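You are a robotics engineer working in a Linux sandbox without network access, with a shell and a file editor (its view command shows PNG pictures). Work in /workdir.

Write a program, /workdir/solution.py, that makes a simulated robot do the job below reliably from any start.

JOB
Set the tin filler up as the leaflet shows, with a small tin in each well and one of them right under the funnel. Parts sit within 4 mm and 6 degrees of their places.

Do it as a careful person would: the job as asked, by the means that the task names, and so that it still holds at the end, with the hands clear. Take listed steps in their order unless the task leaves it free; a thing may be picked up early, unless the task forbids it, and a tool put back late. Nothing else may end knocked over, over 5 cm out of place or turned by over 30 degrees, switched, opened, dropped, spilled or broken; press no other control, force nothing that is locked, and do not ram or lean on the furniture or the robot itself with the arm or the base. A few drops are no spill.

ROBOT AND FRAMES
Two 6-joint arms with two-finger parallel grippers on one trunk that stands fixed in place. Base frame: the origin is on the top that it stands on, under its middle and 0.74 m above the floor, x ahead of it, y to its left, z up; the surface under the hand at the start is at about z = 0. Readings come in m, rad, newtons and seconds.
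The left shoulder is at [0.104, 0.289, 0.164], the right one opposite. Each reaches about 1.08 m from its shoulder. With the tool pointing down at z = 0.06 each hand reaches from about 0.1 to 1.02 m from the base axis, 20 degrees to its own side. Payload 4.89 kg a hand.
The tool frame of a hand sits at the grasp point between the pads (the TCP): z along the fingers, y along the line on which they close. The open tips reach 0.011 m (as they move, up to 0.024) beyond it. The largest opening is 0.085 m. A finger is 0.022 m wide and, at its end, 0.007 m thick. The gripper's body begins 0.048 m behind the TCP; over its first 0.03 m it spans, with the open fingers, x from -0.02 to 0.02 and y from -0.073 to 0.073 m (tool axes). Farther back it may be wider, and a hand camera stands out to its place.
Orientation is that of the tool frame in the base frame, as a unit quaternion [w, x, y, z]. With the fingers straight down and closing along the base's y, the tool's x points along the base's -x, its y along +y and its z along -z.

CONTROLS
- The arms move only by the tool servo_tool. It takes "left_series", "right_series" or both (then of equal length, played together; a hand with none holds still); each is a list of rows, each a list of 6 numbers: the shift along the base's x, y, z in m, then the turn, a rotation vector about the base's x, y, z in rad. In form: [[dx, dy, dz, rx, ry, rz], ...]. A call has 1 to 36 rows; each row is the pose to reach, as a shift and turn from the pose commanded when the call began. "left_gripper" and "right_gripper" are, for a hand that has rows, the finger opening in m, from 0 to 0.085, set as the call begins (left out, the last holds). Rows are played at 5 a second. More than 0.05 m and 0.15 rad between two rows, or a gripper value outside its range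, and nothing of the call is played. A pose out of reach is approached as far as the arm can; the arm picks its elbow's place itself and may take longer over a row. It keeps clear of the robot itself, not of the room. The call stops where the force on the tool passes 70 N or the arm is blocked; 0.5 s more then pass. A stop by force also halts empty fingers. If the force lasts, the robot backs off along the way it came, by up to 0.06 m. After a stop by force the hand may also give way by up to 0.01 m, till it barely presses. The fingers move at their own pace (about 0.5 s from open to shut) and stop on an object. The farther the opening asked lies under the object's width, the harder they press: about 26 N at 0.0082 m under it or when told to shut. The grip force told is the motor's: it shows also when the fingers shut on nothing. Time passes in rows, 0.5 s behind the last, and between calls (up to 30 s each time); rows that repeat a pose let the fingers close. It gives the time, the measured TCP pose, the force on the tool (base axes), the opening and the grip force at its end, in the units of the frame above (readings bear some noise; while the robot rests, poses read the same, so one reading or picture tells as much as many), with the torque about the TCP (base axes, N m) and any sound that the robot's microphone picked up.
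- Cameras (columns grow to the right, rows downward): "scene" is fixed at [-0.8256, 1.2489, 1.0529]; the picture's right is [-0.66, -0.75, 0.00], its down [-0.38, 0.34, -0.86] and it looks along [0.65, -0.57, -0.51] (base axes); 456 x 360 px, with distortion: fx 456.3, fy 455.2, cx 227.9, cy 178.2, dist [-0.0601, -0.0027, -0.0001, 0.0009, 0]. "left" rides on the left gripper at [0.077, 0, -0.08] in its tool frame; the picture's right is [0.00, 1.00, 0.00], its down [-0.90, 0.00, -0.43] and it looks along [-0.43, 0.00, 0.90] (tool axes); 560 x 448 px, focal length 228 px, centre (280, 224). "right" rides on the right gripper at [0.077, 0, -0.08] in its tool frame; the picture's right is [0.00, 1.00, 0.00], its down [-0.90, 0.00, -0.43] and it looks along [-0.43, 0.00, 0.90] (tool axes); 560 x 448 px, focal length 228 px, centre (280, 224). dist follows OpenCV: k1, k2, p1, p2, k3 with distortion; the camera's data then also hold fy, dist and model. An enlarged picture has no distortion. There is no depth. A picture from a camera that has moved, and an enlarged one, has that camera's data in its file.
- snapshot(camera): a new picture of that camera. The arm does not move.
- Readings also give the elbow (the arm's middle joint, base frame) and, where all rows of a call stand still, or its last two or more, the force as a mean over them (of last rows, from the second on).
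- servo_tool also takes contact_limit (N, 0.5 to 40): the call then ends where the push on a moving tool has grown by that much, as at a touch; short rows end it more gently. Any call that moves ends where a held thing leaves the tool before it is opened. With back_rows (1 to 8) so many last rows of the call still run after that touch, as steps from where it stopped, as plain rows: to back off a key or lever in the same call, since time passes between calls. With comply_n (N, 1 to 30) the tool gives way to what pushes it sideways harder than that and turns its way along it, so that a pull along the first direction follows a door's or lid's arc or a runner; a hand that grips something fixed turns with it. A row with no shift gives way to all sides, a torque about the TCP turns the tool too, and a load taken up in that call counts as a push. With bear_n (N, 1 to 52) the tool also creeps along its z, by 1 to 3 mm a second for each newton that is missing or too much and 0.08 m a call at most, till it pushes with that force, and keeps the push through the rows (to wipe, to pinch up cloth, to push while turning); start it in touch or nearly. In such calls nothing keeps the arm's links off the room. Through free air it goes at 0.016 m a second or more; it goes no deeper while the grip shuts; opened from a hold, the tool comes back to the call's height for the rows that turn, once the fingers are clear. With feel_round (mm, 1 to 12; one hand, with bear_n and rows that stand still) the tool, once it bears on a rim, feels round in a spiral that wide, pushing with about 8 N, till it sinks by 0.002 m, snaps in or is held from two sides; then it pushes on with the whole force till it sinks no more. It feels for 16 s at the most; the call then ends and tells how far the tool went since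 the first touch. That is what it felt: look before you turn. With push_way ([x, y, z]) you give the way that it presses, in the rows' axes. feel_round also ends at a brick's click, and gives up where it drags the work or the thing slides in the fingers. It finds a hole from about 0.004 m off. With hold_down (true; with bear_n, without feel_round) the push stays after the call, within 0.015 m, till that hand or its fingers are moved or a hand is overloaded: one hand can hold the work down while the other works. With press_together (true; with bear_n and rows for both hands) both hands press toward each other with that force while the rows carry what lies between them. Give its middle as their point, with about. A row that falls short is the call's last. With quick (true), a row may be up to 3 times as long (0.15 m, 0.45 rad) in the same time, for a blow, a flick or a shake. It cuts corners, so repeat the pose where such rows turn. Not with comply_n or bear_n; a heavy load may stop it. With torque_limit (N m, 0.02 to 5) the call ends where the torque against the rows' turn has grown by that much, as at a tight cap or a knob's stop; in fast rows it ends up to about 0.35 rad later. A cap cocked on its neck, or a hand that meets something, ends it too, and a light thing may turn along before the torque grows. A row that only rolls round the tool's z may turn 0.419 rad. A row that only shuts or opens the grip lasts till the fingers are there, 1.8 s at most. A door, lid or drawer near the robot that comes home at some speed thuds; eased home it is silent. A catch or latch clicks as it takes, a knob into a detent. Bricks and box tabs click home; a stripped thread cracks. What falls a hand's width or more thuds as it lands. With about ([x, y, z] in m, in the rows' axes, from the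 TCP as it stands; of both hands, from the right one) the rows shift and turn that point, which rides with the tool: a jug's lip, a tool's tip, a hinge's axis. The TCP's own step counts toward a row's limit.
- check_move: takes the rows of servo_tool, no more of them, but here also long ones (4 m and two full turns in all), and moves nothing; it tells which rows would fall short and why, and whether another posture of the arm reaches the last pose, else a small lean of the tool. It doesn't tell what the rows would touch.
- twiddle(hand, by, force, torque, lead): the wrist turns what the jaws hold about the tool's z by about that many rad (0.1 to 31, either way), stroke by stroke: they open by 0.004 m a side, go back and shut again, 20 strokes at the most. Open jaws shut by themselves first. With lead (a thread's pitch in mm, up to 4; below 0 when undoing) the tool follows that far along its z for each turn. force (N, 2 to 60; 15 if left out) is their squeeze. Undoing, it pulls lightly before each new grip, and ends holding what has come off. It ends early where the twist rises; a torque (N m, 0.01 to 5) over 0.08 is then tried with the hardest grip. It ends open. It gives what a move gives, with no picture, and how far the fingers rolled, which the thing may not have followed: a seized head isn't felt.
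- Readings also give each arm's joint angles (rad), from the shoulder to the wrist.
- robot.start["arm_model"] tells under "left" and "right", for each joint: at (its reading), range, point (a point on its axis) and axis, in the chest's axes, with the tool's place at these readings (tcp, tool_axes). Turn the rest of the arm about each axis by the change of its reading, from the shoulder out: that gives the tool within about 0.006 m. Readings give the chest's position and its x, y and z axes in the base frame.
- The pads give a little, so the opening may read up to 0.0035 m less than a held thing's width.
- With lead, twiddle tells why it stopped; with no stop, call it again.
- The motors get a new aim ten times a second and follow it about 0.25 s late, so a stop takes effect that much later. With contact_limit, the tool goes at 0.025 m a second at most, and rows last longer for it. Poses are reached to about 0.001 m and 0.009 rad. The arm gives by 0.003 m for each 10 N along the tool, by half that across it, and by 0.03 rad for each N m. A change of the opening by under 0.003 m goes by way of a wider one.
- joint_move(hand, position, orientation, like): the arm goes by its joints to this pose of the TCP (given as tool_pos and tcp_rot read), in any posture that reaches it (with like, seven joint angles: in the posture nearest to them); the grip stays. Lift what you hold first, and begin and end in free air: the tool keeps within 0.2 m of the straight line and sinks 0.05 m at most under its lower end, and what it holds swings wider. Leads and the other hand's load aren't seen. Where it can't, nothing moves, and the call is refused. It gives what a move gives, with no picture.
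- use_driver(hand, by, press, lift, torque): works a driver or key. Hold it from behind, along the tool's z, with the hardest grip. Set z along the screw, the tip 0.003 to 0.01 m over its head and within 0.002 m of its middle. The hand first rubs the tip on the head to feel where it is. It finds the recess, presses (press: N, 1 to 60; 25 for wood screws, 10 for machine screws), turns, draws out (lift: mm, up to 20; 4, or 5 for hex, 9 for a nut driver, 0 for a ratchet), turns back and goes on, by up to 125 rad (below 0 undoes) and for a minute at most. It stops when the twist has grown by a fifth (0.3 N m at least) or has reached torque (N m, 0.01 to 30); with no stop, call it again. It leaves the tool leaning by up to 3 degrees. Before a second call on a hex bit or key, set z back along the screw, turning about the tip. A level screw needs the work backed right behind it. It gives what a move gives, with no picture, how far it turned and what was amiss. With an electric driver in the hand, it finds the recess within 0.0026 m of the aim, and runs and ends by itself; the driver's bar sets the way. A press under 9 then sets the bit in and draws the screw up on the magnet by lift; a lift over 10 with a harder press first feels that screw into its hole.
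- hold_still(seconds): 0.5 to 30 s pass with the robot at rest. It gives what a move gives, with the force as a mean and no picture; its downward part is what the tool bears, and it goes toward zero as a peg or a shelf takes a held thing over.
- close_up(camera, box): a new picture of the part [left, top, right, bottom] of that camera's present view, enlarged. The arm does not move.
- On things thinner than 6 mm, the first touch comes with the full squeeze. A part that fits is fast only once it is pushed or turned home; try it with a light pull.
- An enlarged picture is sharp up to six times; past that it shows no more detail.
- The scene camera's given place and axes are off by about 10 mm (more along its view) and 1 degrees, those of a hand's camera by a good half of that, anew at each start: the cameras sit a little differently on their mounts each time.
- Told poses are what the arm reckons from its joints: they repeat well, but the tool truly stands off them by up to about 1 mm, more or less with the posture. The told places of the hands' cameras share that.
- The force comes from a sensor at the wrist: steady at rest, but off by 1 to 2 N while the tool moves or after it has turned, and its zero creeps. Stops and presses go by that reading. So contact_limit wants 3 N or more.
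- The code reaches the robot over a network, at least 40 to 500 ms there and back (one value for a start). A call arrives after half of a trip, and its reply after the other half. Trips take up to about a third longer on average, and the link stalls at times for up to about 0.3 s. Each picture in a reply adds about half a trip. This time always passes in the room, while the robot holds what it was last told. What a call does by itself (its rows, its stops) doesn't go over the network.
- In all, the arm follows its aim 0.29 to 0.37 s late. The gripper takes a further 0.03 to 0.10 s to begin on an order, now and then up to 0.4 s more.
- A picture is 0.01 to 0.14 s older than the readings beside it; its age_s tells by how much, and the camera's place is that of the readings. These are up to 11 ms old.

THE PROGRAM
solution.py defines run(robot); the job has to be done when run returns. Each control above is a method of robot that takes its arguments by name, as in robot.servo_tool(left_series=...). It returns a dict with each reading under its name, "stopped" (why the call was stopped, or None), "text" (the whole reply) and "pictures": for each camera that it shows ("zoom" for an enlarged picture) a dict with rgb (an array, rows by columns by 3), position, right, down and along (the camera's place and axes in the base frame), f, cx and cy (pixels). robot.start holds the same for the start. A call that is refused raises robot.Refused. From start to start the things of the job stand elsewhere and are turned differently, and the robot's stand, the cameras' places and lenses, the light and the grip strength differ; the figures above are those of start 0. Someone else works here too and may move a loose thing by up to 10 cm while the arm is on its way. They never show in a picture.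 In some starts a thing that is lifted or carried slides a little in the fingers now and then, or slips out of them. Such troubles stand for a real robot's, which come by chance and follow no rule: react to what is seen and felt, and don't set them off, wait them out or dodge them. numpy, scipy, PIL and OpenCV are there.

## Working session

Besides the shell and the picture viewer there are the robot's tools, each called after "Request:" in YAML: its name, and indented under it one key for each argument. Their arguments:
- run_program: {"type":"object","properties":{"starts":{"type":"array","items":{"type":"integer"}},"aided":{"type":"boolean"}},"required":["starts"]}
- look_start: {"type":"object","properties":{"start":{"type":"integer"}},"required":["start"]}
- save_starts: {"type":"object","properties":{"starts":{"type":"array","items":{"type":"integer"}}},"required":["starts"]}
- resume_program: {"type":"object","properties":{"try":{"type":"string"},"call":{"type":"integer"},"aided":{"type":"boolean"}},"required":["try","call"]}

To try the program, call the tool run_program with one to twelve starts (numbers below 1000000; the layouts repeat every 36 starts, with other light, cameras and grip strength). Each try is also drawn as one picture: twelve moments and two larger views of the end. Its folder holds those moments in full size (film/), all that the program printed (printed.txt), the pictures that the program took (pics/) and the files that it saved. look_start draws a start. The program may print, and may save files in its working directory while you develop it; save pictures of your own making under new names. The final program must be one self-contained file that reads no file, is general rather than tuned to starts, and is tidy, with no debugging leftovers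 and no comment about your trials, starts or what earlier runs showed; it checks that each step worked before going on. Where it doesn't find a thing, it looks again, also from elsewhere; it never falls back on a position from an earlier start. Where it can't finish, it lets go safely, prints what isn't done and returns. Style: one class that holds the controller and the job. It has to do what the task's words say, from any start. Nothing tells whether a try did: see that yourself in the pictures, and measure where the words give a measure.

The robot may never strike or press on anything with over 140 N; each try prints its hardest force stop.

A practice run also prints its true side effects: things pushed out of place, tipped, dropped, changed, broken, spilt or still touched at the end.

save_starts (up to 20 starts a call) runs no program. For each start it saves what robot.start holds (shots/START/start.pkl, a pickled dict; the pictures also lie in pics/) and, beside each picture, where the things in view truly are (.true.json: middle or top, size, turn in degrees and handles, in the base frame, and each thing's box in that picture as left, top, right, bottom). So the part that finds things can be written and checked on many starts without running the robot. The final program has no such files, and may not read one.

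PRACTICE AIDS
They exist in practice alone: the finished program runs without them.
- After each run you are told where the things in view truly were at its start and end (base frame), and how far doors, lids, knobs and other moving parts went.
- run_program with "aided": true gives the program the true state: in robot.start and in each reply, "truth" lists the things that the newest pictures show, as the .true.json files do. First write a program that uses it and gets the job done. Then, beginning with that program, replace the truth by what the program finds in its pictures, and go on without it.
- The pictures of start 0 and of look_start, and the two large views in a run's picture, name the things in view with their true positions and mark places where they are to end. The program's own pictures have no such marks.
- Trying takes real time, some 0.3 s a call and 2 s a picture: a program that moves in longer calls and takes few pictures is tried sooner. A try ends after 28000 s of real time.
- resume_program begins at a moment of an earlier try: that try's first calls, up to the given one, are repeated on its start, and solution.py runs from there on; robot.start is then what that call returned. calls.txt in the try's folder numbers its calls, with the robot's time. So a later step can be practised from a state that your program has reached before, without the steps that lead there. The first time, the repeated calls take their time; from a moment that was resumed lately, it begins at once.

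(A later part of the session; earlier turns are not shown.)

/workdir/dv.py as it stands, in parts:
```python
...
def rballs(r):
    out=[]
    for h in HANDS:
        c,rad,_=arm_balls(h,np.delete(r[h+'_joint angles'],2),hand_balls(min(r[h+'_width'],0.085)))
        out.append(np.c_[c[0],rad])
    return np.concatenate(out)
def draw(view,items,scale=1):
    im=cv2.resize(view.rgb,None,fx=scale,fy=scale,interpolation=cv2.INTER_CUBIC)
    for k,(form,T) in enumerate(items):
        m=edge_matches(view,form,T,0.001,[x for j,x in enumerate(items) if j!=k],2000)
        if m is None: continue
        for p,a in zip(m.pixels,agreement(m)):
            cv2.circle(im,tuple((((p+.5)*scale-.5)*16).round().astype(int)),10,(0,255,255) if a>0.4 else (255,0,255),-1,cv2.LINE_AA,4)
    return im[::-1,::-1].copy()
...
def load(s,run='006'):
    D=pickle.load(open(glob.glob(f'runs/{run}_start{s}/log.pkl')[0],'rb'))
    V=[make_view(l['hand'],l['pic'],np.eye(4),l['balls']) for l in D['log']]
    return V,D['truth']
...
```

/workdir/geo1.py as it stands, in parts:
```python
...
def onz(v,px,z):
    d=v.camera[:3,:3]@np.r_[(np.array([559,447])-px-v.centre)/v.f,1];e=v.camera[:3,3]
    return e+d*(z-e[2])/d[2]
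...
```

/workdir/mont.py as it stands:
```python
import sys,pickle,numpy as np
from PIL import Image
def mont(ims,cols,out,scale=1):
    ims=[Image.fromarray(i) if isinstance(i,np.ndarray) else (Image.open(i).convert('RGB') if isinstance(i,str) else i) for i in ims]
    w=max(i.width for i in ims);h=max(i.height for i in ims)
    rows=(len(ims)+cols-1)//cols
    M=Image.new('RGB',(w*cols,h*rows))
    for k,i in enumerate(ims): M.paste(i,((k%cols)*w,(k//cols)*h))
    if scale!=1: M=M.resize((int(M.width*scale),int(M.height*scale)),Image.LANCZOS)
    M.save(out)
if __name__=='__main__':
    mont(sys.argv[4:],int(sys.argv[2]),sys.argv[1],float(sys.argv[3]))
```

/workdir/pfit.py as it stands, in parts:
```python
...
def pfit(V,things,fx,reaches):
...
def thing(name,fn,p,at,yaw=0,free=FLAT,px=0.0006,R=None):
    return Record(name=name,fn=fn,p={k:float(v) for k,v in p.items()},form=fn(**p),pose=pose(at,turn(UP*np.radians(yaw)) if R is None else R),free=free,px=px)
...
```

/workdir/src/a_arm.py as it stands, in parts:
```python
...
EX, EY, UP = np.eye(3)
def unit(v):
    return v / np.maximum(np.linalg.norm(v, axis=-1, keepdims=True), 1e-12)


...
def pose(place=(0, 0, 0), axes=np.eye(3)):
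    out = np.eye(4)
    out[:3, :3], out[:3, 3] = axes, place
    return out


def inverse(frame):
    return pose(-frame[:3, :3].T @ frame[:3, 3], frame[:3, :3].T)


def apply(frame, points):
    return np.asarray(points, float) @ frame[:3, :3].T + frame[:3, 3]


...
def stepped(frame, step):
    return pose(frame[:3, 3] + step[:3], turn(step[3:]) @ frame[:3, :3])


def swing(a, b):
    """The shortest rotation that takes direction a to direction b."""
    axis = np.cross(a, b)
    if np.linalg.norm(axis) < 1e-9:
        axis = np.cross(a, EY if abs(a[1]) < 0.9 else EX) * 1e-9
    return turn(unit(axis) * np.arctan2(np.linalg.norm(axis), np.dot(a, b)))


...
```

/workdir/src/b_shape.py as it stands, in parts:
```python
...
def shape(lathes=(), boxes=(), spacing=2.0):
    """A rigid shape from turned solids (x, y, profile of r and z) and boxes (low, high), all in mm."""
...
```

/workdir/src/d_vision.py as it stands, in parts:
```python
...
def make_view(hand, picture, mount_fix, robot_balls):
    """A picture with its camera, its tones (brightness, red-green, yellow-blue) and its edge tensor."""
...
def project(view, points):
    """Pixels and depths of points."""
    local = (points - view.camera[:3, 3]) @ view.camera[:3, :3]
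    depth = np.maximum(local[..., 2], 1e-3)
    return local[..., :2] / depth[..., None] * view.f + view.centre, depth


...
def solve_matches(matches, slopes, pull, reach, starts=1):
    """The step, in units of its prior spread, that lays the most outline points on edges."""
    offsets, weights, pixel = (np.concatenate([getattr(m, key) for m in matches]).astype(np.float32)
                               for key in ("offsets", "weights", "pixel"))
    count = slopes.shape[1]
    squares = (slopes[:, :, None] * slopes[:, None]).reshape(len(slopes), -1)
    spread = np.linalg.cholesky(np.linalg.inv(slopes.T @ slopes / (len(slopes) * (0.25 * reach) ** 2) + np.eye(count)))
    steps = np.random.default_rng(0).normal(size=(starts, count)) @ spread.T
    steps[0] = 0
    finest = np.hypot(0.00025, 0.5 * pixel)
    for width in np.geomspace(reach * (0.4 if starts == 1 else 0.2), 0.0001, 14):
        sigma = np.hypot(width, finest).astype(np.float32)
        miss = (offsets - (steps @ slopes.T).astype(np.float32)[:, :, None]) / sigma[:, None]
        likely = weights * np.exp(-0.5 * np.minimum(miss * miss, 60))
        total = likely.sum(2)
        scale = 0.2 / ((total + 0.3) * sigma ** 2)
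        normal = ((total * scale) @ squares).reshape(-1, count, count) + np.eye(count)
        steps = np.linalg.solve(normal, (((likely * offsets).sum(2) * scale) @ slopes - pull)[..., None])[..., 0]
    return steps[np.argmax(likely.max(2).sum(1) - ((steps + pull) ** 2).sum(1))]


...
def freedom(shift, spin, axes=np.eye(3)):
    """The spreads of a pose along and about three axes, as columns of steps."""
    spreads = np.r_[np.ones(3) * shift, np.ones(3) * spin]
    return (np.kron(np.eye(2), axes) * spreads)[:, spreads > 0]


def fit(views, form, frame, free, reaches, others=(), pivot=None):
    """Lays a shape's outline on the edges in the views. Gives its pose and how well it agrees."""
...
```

```bash
cd /workdir && cat geo1.py && python3 - <<'E'
import pickle,numpy as np
from mont import mont
D=pickle.load(open('runs/005_start27/log.pkl','rb'))
L=D if isinstance(D,list) else D['log']
for i,l in enumerate(L): print(i,l['hand'],np.round(l['pic']['position'],3),round(l['pic']['f']))
mont([np.asarray(L[i]['pic']['rgb'])[::-1,::-1] for i in (12,13,15,16,18,23,25,31,32)],3,'v/a.png')
E
```

```text
from dv import *
L=pickle.load(open('runs/005_start27/log.pkl','rb'))
V={i:make_view(l['hand'],l['pic'],np.eye(4),rballs(l['read'])) for i,l in enumerate(L) if l['hand']!='scene'}
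def tri(obs):
    A=np.zeros((3,3));b=np.zeros(3)
    for v,px in obs:
        d=unit(v.camera[:3,:3]@np.r_[(np.array([559,447])-px-v.centre)/v.f,1]);P=np.eye(3)-np.outer(d,d);A+=P;b+=P@v.camera[:3,3]
    return np.linalg.solve(A,b)
def onz(v,px,z):
    d=v.camera[:3,:3]@np.r_[(np.array([559,447])-px-v.centre)/v.f,1];e=v.camera[:3,3]
    return e+d*(z-e[2])/d[2]
if __name__=='__main__':
    print(onz(V[31],[131,340],0.036),onz(V[32],[135,320],0.03))
    base=Record(form=shape([],[((-130,-110,0),(130,110,12))],3),pose=pose([0.355,0.095,0],turn(UP*-np.pi/2)))
    fx={h:np.eye(4) for h in HANDS}
    fit_mounts(list(V.values()),[base],fx,[0.015,0.01,0.005,0.003,0.002])
    for h in HANDS: print(difference(np.eye(4),fx[h]))
    print(base.pose)
    print(onz(V[31],[131,340],0.036),onz(V[32],[135,320],0.03))
    mont([draw(V[i],[(base.form,base.pose)]) for i in (6,7,8,26,27,28)],3,'v/a.png')
0 right [ 0.323 -0.098  0.353] 452
1 right [ 0.323 -0.098  0.353] 462
2 right [ 0.323 -0.098  0.353] 462
3 right [ 0.323 -0.098  0.353] 228
4 left [0.394 0.106 0.322] 228
5 scene [-0.85   1.464  0.577] 456
6 left [0.429 0.101 0.363] 476
7 left [0.36  0.268 0.327] 476
8 left [0.163 0.1   0.308] 475
9 left [0.356 0.032 0.363] 476
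10 left [0.376 0.1   0.319] 408
11 left [ 0.43  -0.194  0.289] 586
12 left [0.414 0.006 0.216] 609
13 left [ 0.215 -0.042  0.13 ] 1087
14 left [ 0.283 -0.195  0.214] 1089
15 left [0.15  0.057 0.29 ] 809
16 left [0.274 0.087 0.258] 808
17 left [0.151 0.172 0.269] 808
18 left [0.359 0.465 0.319] 592
19 left [0.361 0.568 0.31 ] 450
20 left [0.377 0.411 0.348] 448
21 left [0.463 0.36  0.32 ] 798
22 right [0.249 0.127 0.17 ] 868
23 right [0.351 0.201 0.227] 870
24 right [0.249 0.316 0.309] 905
25 right [0.319 0.158 0.194] 735
26 right [ 0.359 -0.173  0.238] 474
27 right [0.428 0.097 0.364] 476
28 right [0.192 0.1   0.328] 476
29 right [0.355 0.169 0.363] 474
30 right [0.416 0.002 0.205] 1302
31 right [ 0.312 -0.106  0.138] 1304
32 right [ 0.261 -0.001  0.133] 1304
```

View /workdir/v/a.png

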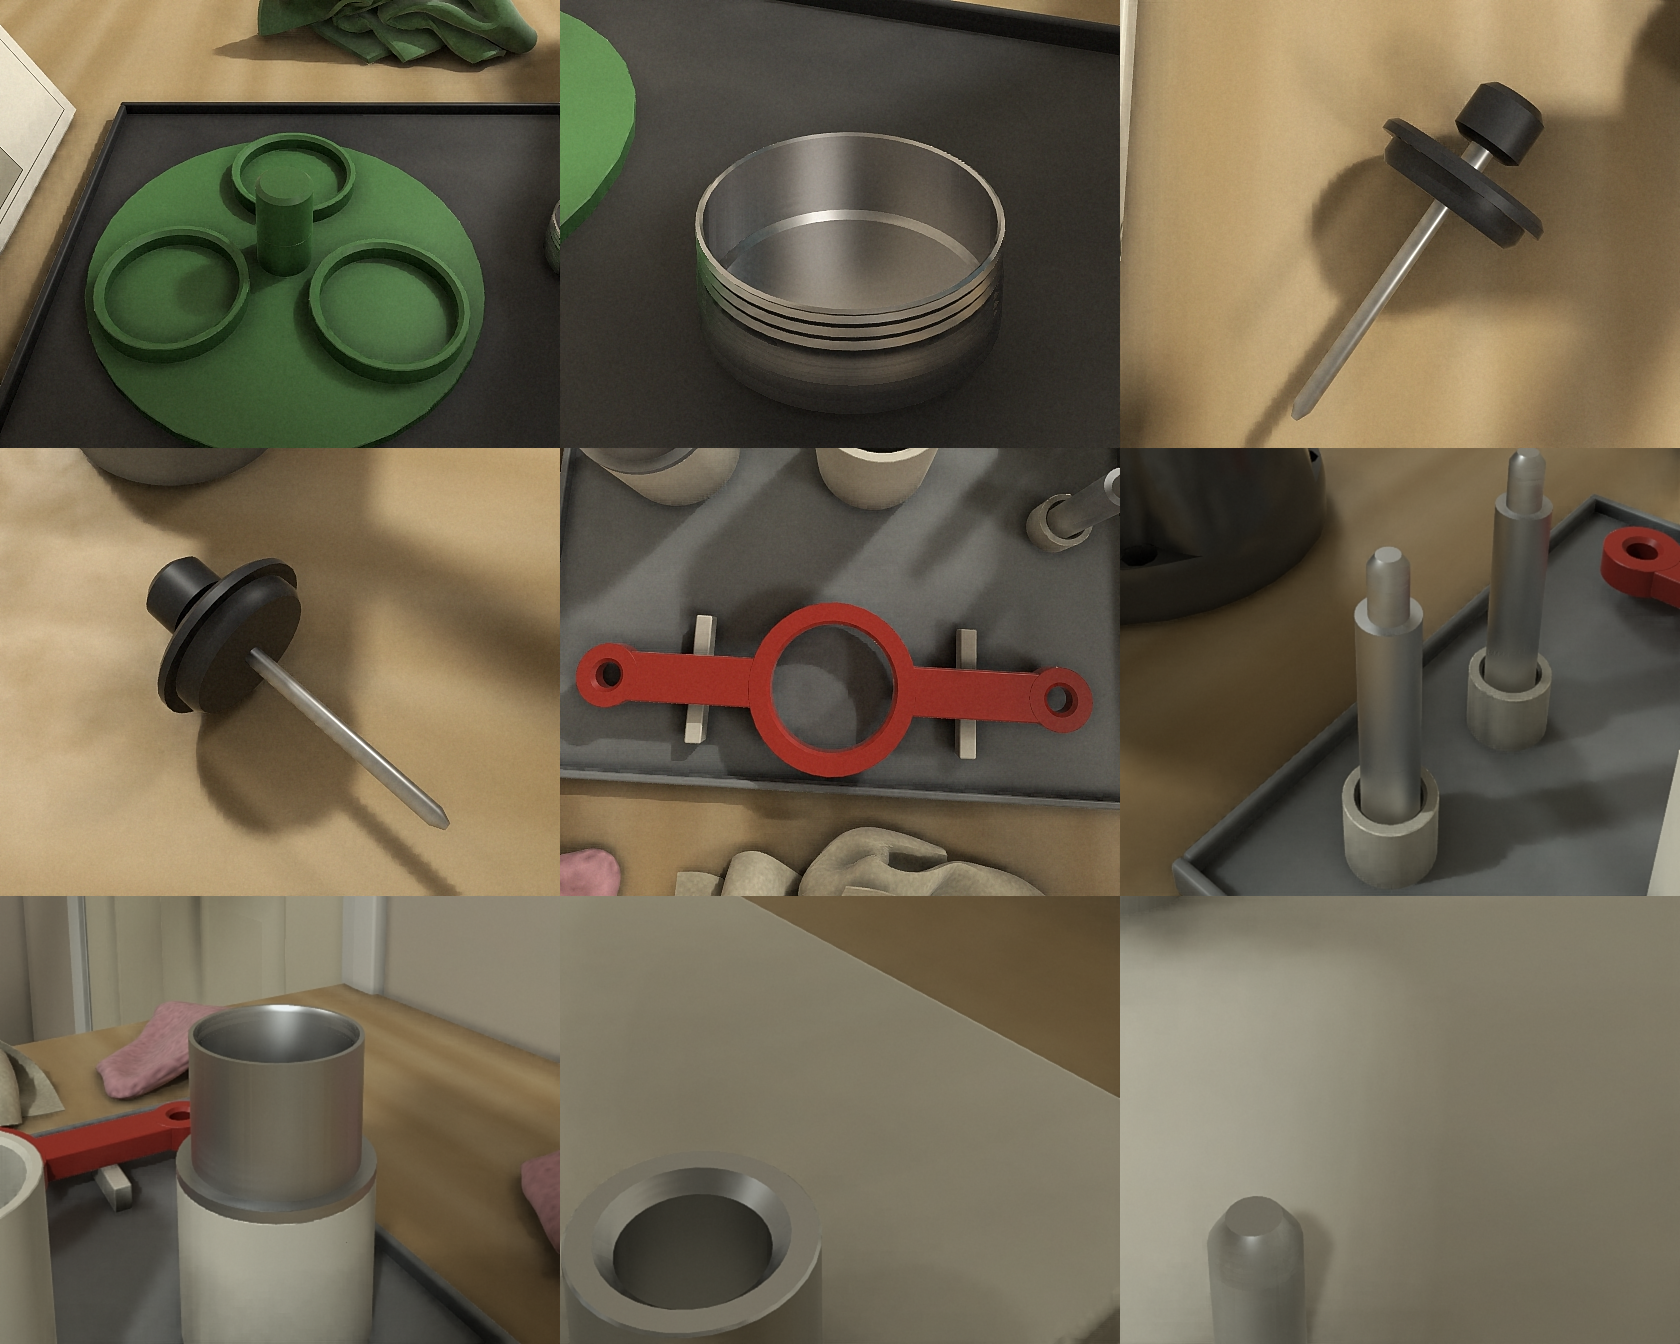

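```bash
cd /workdir && cat > geo3.py <<'E'
from geo1 import *
from pfit import *
fx=pickle.load(open('fx27.pkl','rb'))
V={i:make_view(l['hand'],l['pic'],fx[l['hand']],rballs(l['read'])) for i,l in enumerate(L) if l['hand']!='scene'}
w=onz(V[11],[398,252],0.019)-[0.415,-0.195,0]
a,b=onz(V[15],[176,417],0.029),onz(V[15],[402,96],0.029)
def table(R,th,wr,ro,rc,ri,zc,wh,kr,kc,kt):
    return shape([(0,0,[(0,0),(R,0),(R,th),(kr,th),(kr,kc),(kt,46),(0,46)])]+[(wr*np.cos(a),wr*np.sin(a),[(ro,th),(ro,wh),(rc,wh),(ri,zc),(ri,th)]) for a in np.radians([0,120,240])])
def tin(rb,rt,ri,rf,zs,zf,z0): return shape([(0,0,[(0,0),(rb-1,0),(rb,1),(rb,zs),(rt,zs),(rt,20),(ri,20),(ri,zf),(rf,z0),(0,z0)])])
def post(r,zs,rp,zc,rt,H): return shape([(0,0,[(0,0),(r-2,0),(r,2),(r,zs),(rp,zs),(rp,zc),(rt,H),(0,H)])],spacing=1)
def rest(x,y,h): return shape([],[((-x,-y,5),(x,y,h))])
T=[thing('base',base,dict(th=12,sx=105,sy=32,ro=13.3,rc=10.3,ri=8.3,zc=33.3,py=-18,pr=5,pt=3,ph=33,pc=29.5),[0.3543,0.0948,0],-90.1,px=0.001),
thing('table',table,dict(R=85,th=4,wr=50,ro=31,rc=28.8,ri=27,zc=10,wh=12,kr=12,kc=44,kt=10),[0.415,-0.195,0.005],np.degrees(np.arctan2(w[1],w[0]))),
thing('tin',tin,dict(rb=26,rt=25,ri=24.2,rf=22.5,zs=13,zf=2.5,z0=1),[0.273,-0.195,0.005],free=XY,px=0.0003),
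thing('post',post,dict(r=8,zs=84,rp=5,zc=98,rt=3,H=101),[0.249,0.341,0.005],free=XY,px=0.0004),
thing('post',post,dict(r=8,zs=84,rp=5,zc=98,rt=3,H=101),[0.251,0.401,0.005],free=XY,px=0.0004),
thing('bridge',bridge,dict(ro=38.9,rc=31.5,ri=28.7,zc=9.5,ex=105,eo=14.3,ec=7.6,ei=5.6,ez=9.5,w=11),[0.365,0.481,0.017],-3,px=0.0008),
thing('funnel',funnel,dict(r=28,ri=26.3,rf=33,z0=58,z1=62),[0.45,0.357,0.007],free=freedom(0.005,0)),
thing('plunger',plunger,dict(rt=1.2,zt=4,rr=3,z0=75,r0=22.4,z1=78,r1=24.5,z2=83,r2=28.8,z3=86.3,r3=26.5,z4=88,z5=96.5,r5=11,z6=98,r6=12,z7=112,r7=8.6),a,R=swing(UP,unit(b-a)),free=AX),
thing('cupF',cup,dict(ro=33,ri=28,h=65),[0.45,0.357,0],free=XY,px=0.001),
thing('cupP',cup,dict(ro=30,ri=25.5,h=89.5),[0.345,0.362,0],free=XY,px=0.001),
thing('hold',cup,dict(ro=13,ri=9.8,h=27),[0.249,0.341,0],free=XY),
thing('hold',cup,dict(ro=13,ri=9.8,h=27),[0.251,0.401,0],free=XY),
thing('tray',tray,dict(w=4,h=12),[0.362,0.411,0],-93,px=0.001),
thing('tray',tray,dict(w=4,h=12),[0.365,-0.195,0],-90,px=0.001),
thing('rest',rest,dict(x=30,y=4,h=17),onz(V[18],[139,230],0.017)*[1,1,0],-93,px=0.001),
thing('rest',rest,dict(x=30,y=4,h=17),onz(V[18],[408,245],0.017)*[1,1,0],-93,px=0.001),
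]
VV=list(V.values())
for t in T[1:]:
    vs=[v for v in VV if np.linalg.norm(v.camera[:3,3]-t.pose[:3,3])/v.f<t.px*1.2]
    r=fit(vs,t.form,t.pose,t.free,[0.004,0.002],[(o.form,o.pose) for o in T if o is not t]); t.pose=r.pose
pfit(VV,T,fx,[0.002,0.002,0.0015,0.001,0.001])
it=[(t.form,t.pose) for t in T]
for t in T[8:12]+T[14:]: print(t.name,apply(inverse(T[12].pose),t.pose[:3,3]))
mont([draw(V[i],it) for i in (12,13,15,14,18,23,25,31,11)],3,'v/a.png')
E
python3 geo3.py
```

```text
bash:  2091 Killed                     python3 geo3.py
```

View /workdir/v/a.png

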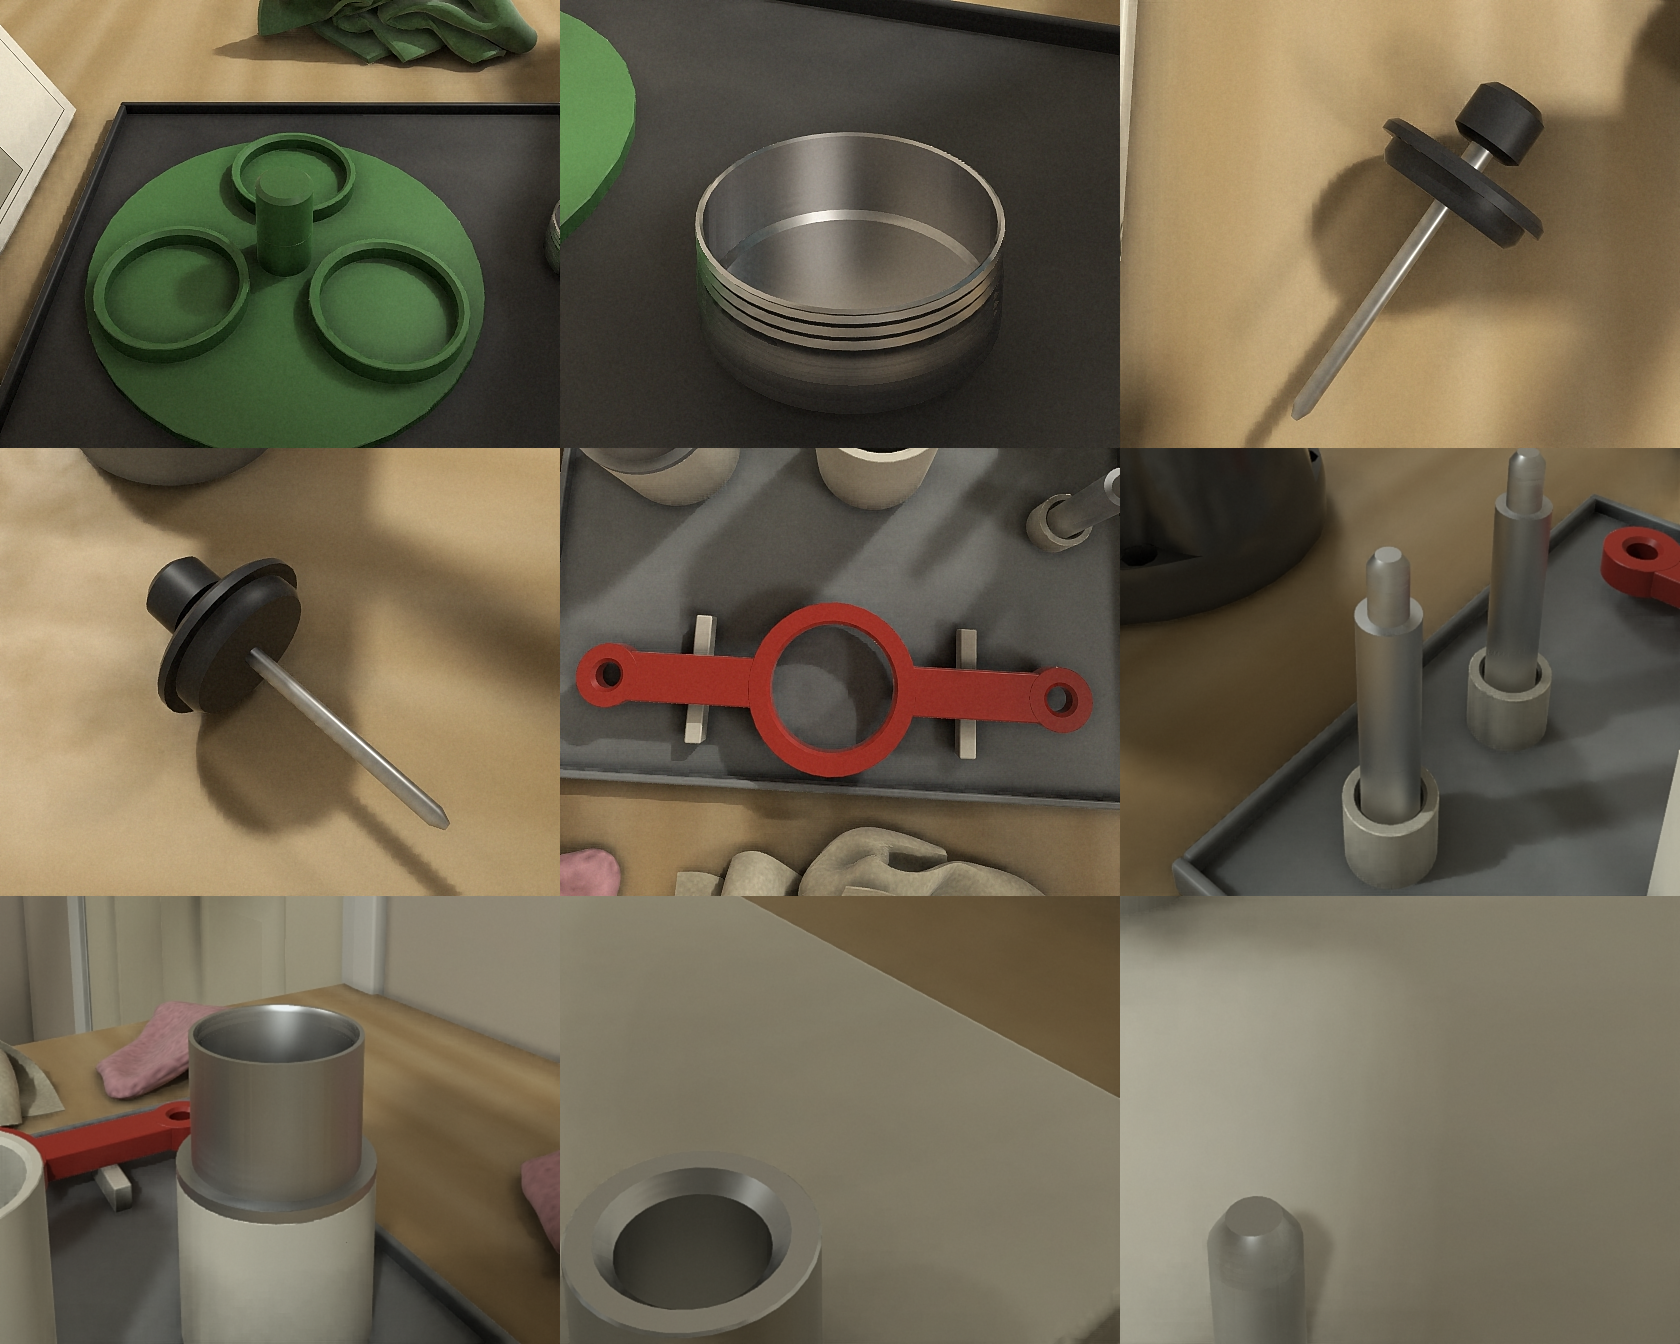

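```bash
cd /workdir && python3 - <<'E'
s=open('src/d_vision.py').read()
s=s.replace("    squares = (slopes[:, :, None] * slopes[:, None]).reshape(len(slopes), -1)\n","")
s=s.replace("normal = ((total * scale) @ squares).reshape(-1, count, count) + np.eye(count)","normal = (slopes.T * (total * scale)[:, None]) @ slopes + np.eye(count)")
open('src/d_vision.py','w').write(s)
E
python3 geo3.py
```

```text
left [-0.0001  0.0036  0.009   0.0004  0.0051 -0.0006]
right [-0.0025  0.0025  0.0166 -0.0073  0.0007 -0.0029]
base [0.3543 0.0949 0.    ] [-90.0129   0.    ] {'th': 12.61, 'sx': 105.03, 'sy': 32.07, 'ro': 13.31, 'rc': 10.23, 'ri': 8.2, 'zc': 33.18, 'py': -17.86, 'pr': 4.87, 'pt': 2.98, 'ph': 32.86, 'pc': 28.49}
table [ 0.4144 -0.1948  0.005 ] [-94.9873   0.    ] {'R': 84.83, 'th': 3.55, 'wr': 50.06, 'ro': 31.03, 'rc': 28.88, 'ri': 27.13, 'zc': 9.62, 'wh': 11.61, 'kr': 11.94, 'kc': 43.73, 'kt': 10.15}
tin [ 0.2726 -0.1945  0.005 ] [0. 0.] {'rb': 25.54, 'rt': 25.16, 'ri': 25.01, 'rf': 23.46, 'zs': 14.75, 'zf': 2.48, 'z0': 1.3}
post [0.2484 0.3413 0.005 ] [0. 0.] {'r': 8.02, 'zs': 83.89, 'rp': 5.0, 'zc': 97.56, 'rt': 3.03, 'H': 100.85}
post [0.2511 0.4012 0.005 ] [0. 0.] {'r': 7.97, 'zs': 83.74, 'rp': 4.93, 'zc': 97.4, 'rt': 3.07, 'H': 100.84}
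bridge [0.3649 0.481  0.017 ] [-2.5855  0.    ] {'ro': 38.9, 'rc': 28.58, 'ri': 29.48, 'zc': 9.51, 'ex': 104.88, 'eo': 14.33, 'ec': 7.58, 'ei': 5.75, 'ez': 9.6, 'w': 10.97}
funnel [0.4494 0.3572 0.0066] [0. 0.] {'r': 27.95, 'ri': 26.27, 'rf': 32.88, 'z0': 58.29, 'z1': 62.09}
plunger [0.1817 0.1197 0.0286] [-35.6129  89.7318] {'rt': 1.01, 'zt': 3.85, 'rr': 2.9, 'z0': 75.07, 'r0': 22.4, 'z1': 79.31, 'r1': 24.4, 'z2': 83.09, 'r2': 28.78, 'z3': 86.19, 'r3': 26.66, 'z4': 88.02, 'z5': 96.49, 'r5': 11.07, 'z6': 97.92, 'r6': 11.74, 'z7': 112.06, 'r7': 8.41}
cupF [0.4494 0.3571 0.    ] [0. 0.] {'ro': 33.09, 'ri': 27.8, 'h': 65.13}
cupP [0.3445 0.3618 0.    ] [0. 0.] {'ro': 30.21, 'ri': 25.48, 'h': 89.2}
hold [0.2482 0.3413 0.    ] [0. 0.] {'ro': 13.06, 'ri': 9.78, 'h': 26.9}
hold [0.251  0.4012 0.    ] [0. 0.] {'ro': 13.12, 'ri': 9.81, 'h': 26.54}
tray [0.3613 0.4112 0.    ] [-92.6739   0.    ] {'w': 3.51, 'h': 10.45}
tray [ 0.3678 -0.1956  0.    ] [-89.8456   0.    ] {'w': 3.7, 'h': 10.48}
rest [0.4297 0.4779 0.    ] [-92.637   0.   ] {'x': 29.92, 'y': 3.92, 'h': 16.41}
rest [0.2999 0.4839 0.    ] [-92.6631   0.    ] {'x': 29.87, 'y': 3.91, 'h': 16.66}
cupF [0.05   0.0905 0.    ]
cupP [ 0.0501 -0.0145  0.    ]
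hold [ 0.0751 -0.1097  0.    ]
hold [ 0.0151 -0.1098  0.    ]
rest [-0.0698  0.0652  0.    ]
rest [-0.0697 -0.0648  0.    ]
```

View /workdir/v/a.png

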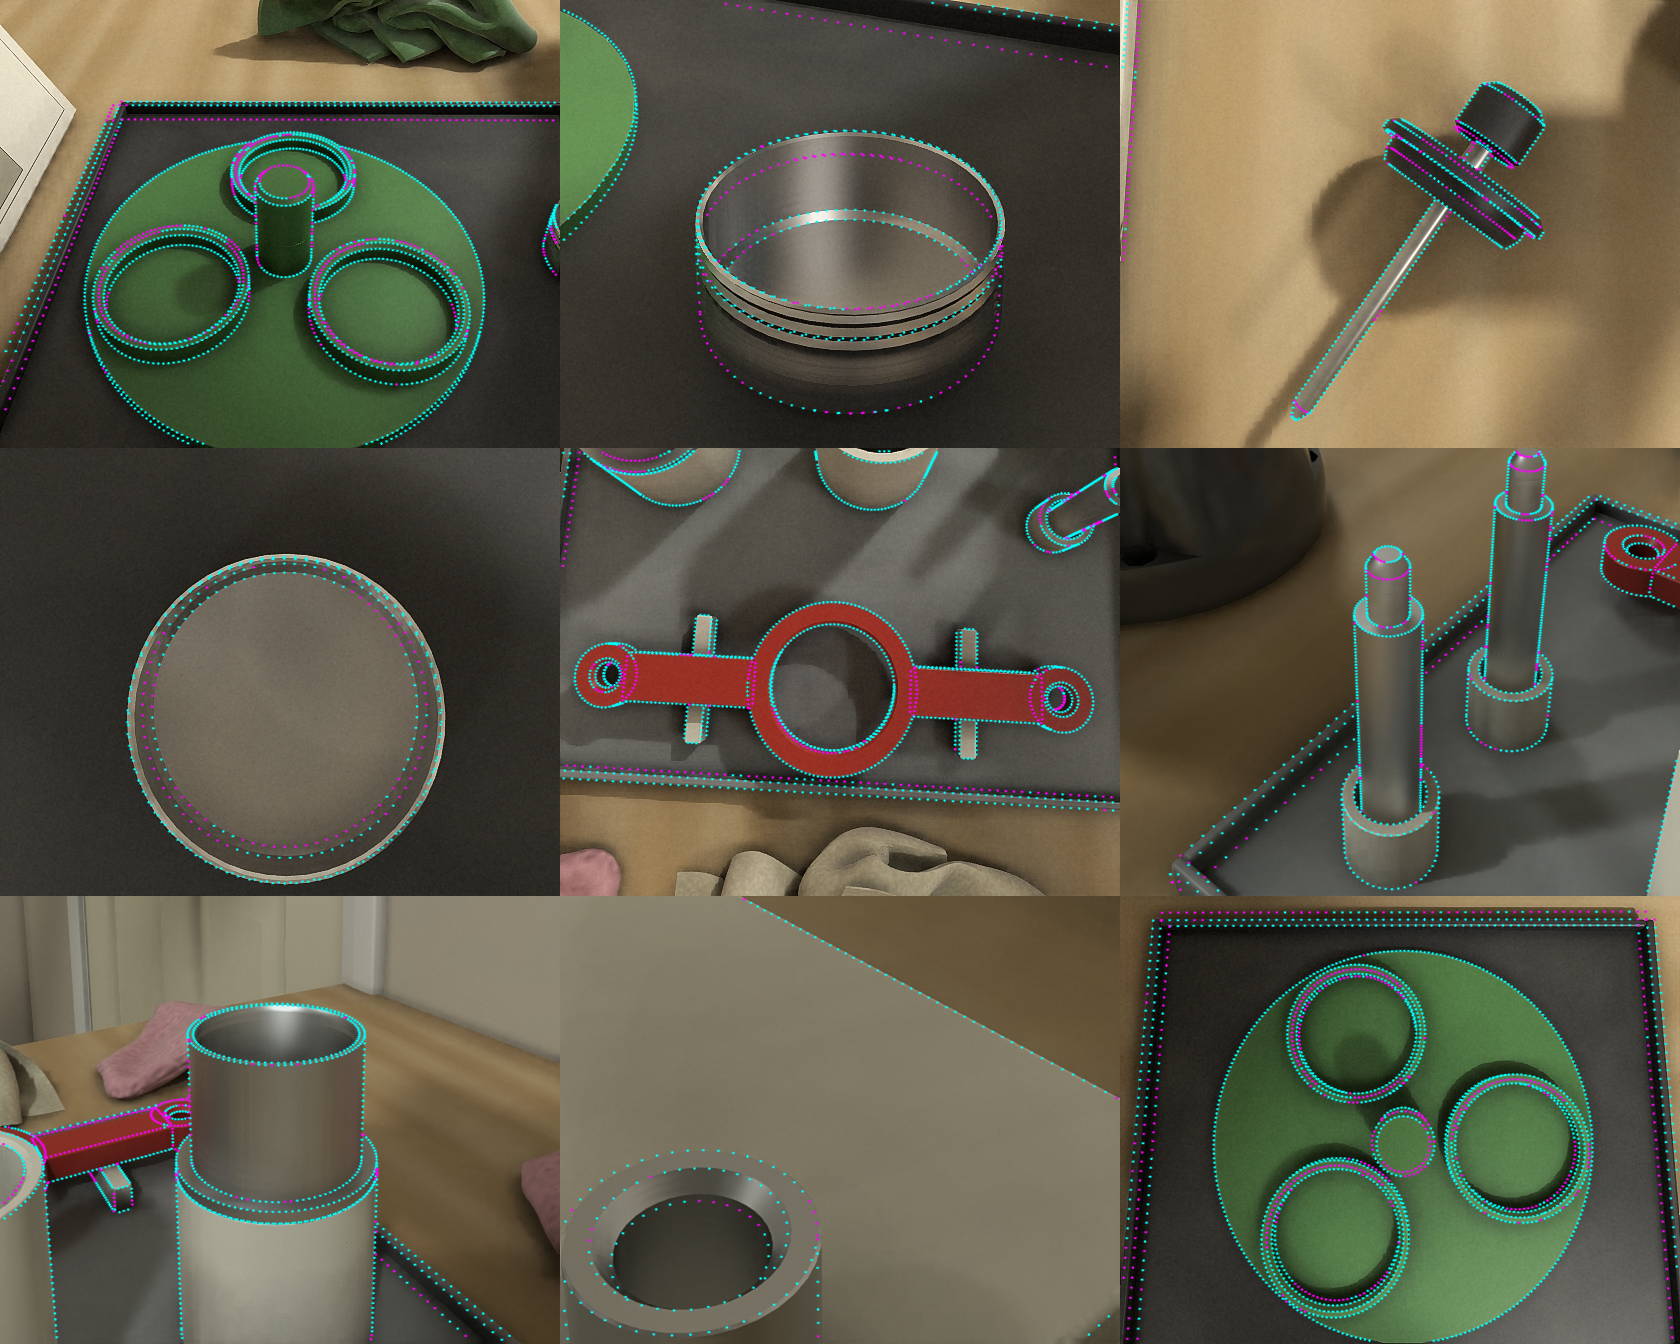

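```bash
cd /workdir && cat > geo4.py <<'E'
from geo1 import *
from pfit import *
fx={'left':stepped(np.eye(4),np.array([-0.0001,0.0036,0.009,0.0004,0.0051,-0.0006])),'right':stepped(np.eye(4),np.array([-0.0025,0.0025,0.0166,-0.0073,0.0007,-0.0029]))}
V={i:make_view(l['hand'],l['pic'],fx[l['hand']],rballs(l['read'])) for i,l in enumerate(L) if l['hand']!='scene'}
# accumulate edge strength over circles (r,z) around an axis
def rz(views,T,rs,zs):
    A=np.zeros((len(zs),len(rs)));a=np.linspace(0,6.283,120)
    out=[]
    for v in views:
        P=np.stack(np.broadcast_arrays(rs[None,:,None]*np.cos(a),rs[None,:,None]*np.sin(a),zs[:,None,None]),-1)/1000
        px=project(v,apply(T,P))[0]; t=unit(np.roll(px,1,2)-np.roll(px,-1,2)); n=t[...,::-1]*[1,-1]
        ten=cv2.remap(v.tensor,px.reshape(len(zs),-1,2).astype(np.float32),None,cv2.INTER_LINEAR).reshape(*px.shape[:3],3)
        s=np.sqrt(np.maximum(ten[...,0]*n[...,0]**2+2*ten[...,1]*n[...,0]*n[...,1]+ten[...,2]*n[...,1]**2,0))
        A+=np.sqrt(s).mean(2)
    A=(A-A.min())/(A.max()-A.min())
    im=cv2.applyColorMap((A[::-1]*255).astype(np.uint8),cv2.COLORMAP_INFERNO)[...,::-1].copy(); im=cv2.resize(im,None,fx=3,fy=3)
    for i,r in enumerate(rs):
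        if abs(r-round(r))<0.01: cv2.putText(im,str(round(r)),(3*i-7,im.shape[0]-8),0,0.35,(0,255,0)); im[-5:,3*i+1]=255
    for i,z in enumerate(zs[::-1]):
        if abs(z-round(z))<0.01: cv2.putText(im,str(round(z)),(6,3*i+5),0,0.35,(0,255,0)); im[3*i+1,:5]=255
    return im
ims=[rz([V[13],V[14]],pose([0.2726,-0.1945,0.005]),np.arange(19,29,0.1),np.arange(-1,22,0.1)),rz([V[18],V[19],V[20]],pose([0.3649,0.481,0.017]),np.arange(26,41,0.1),np.arange(-2,15,0.1)),
 cv2.resize(V[13].rgb[::-1,::-1][170:420,120:300],None,fx=2.7,fy=2.7,interpolation=cv2.INTER_CUBIC),cv2.resize(V[18].rgb[::-1,::-1][150:340,180:360],None,fx=2.7,fy=2.7,interpolation=cv2.INTER_CUBIC)]
mont(ims,4,'v/a.png')
E
python3 geo4.py
```

```text
(no output)
```

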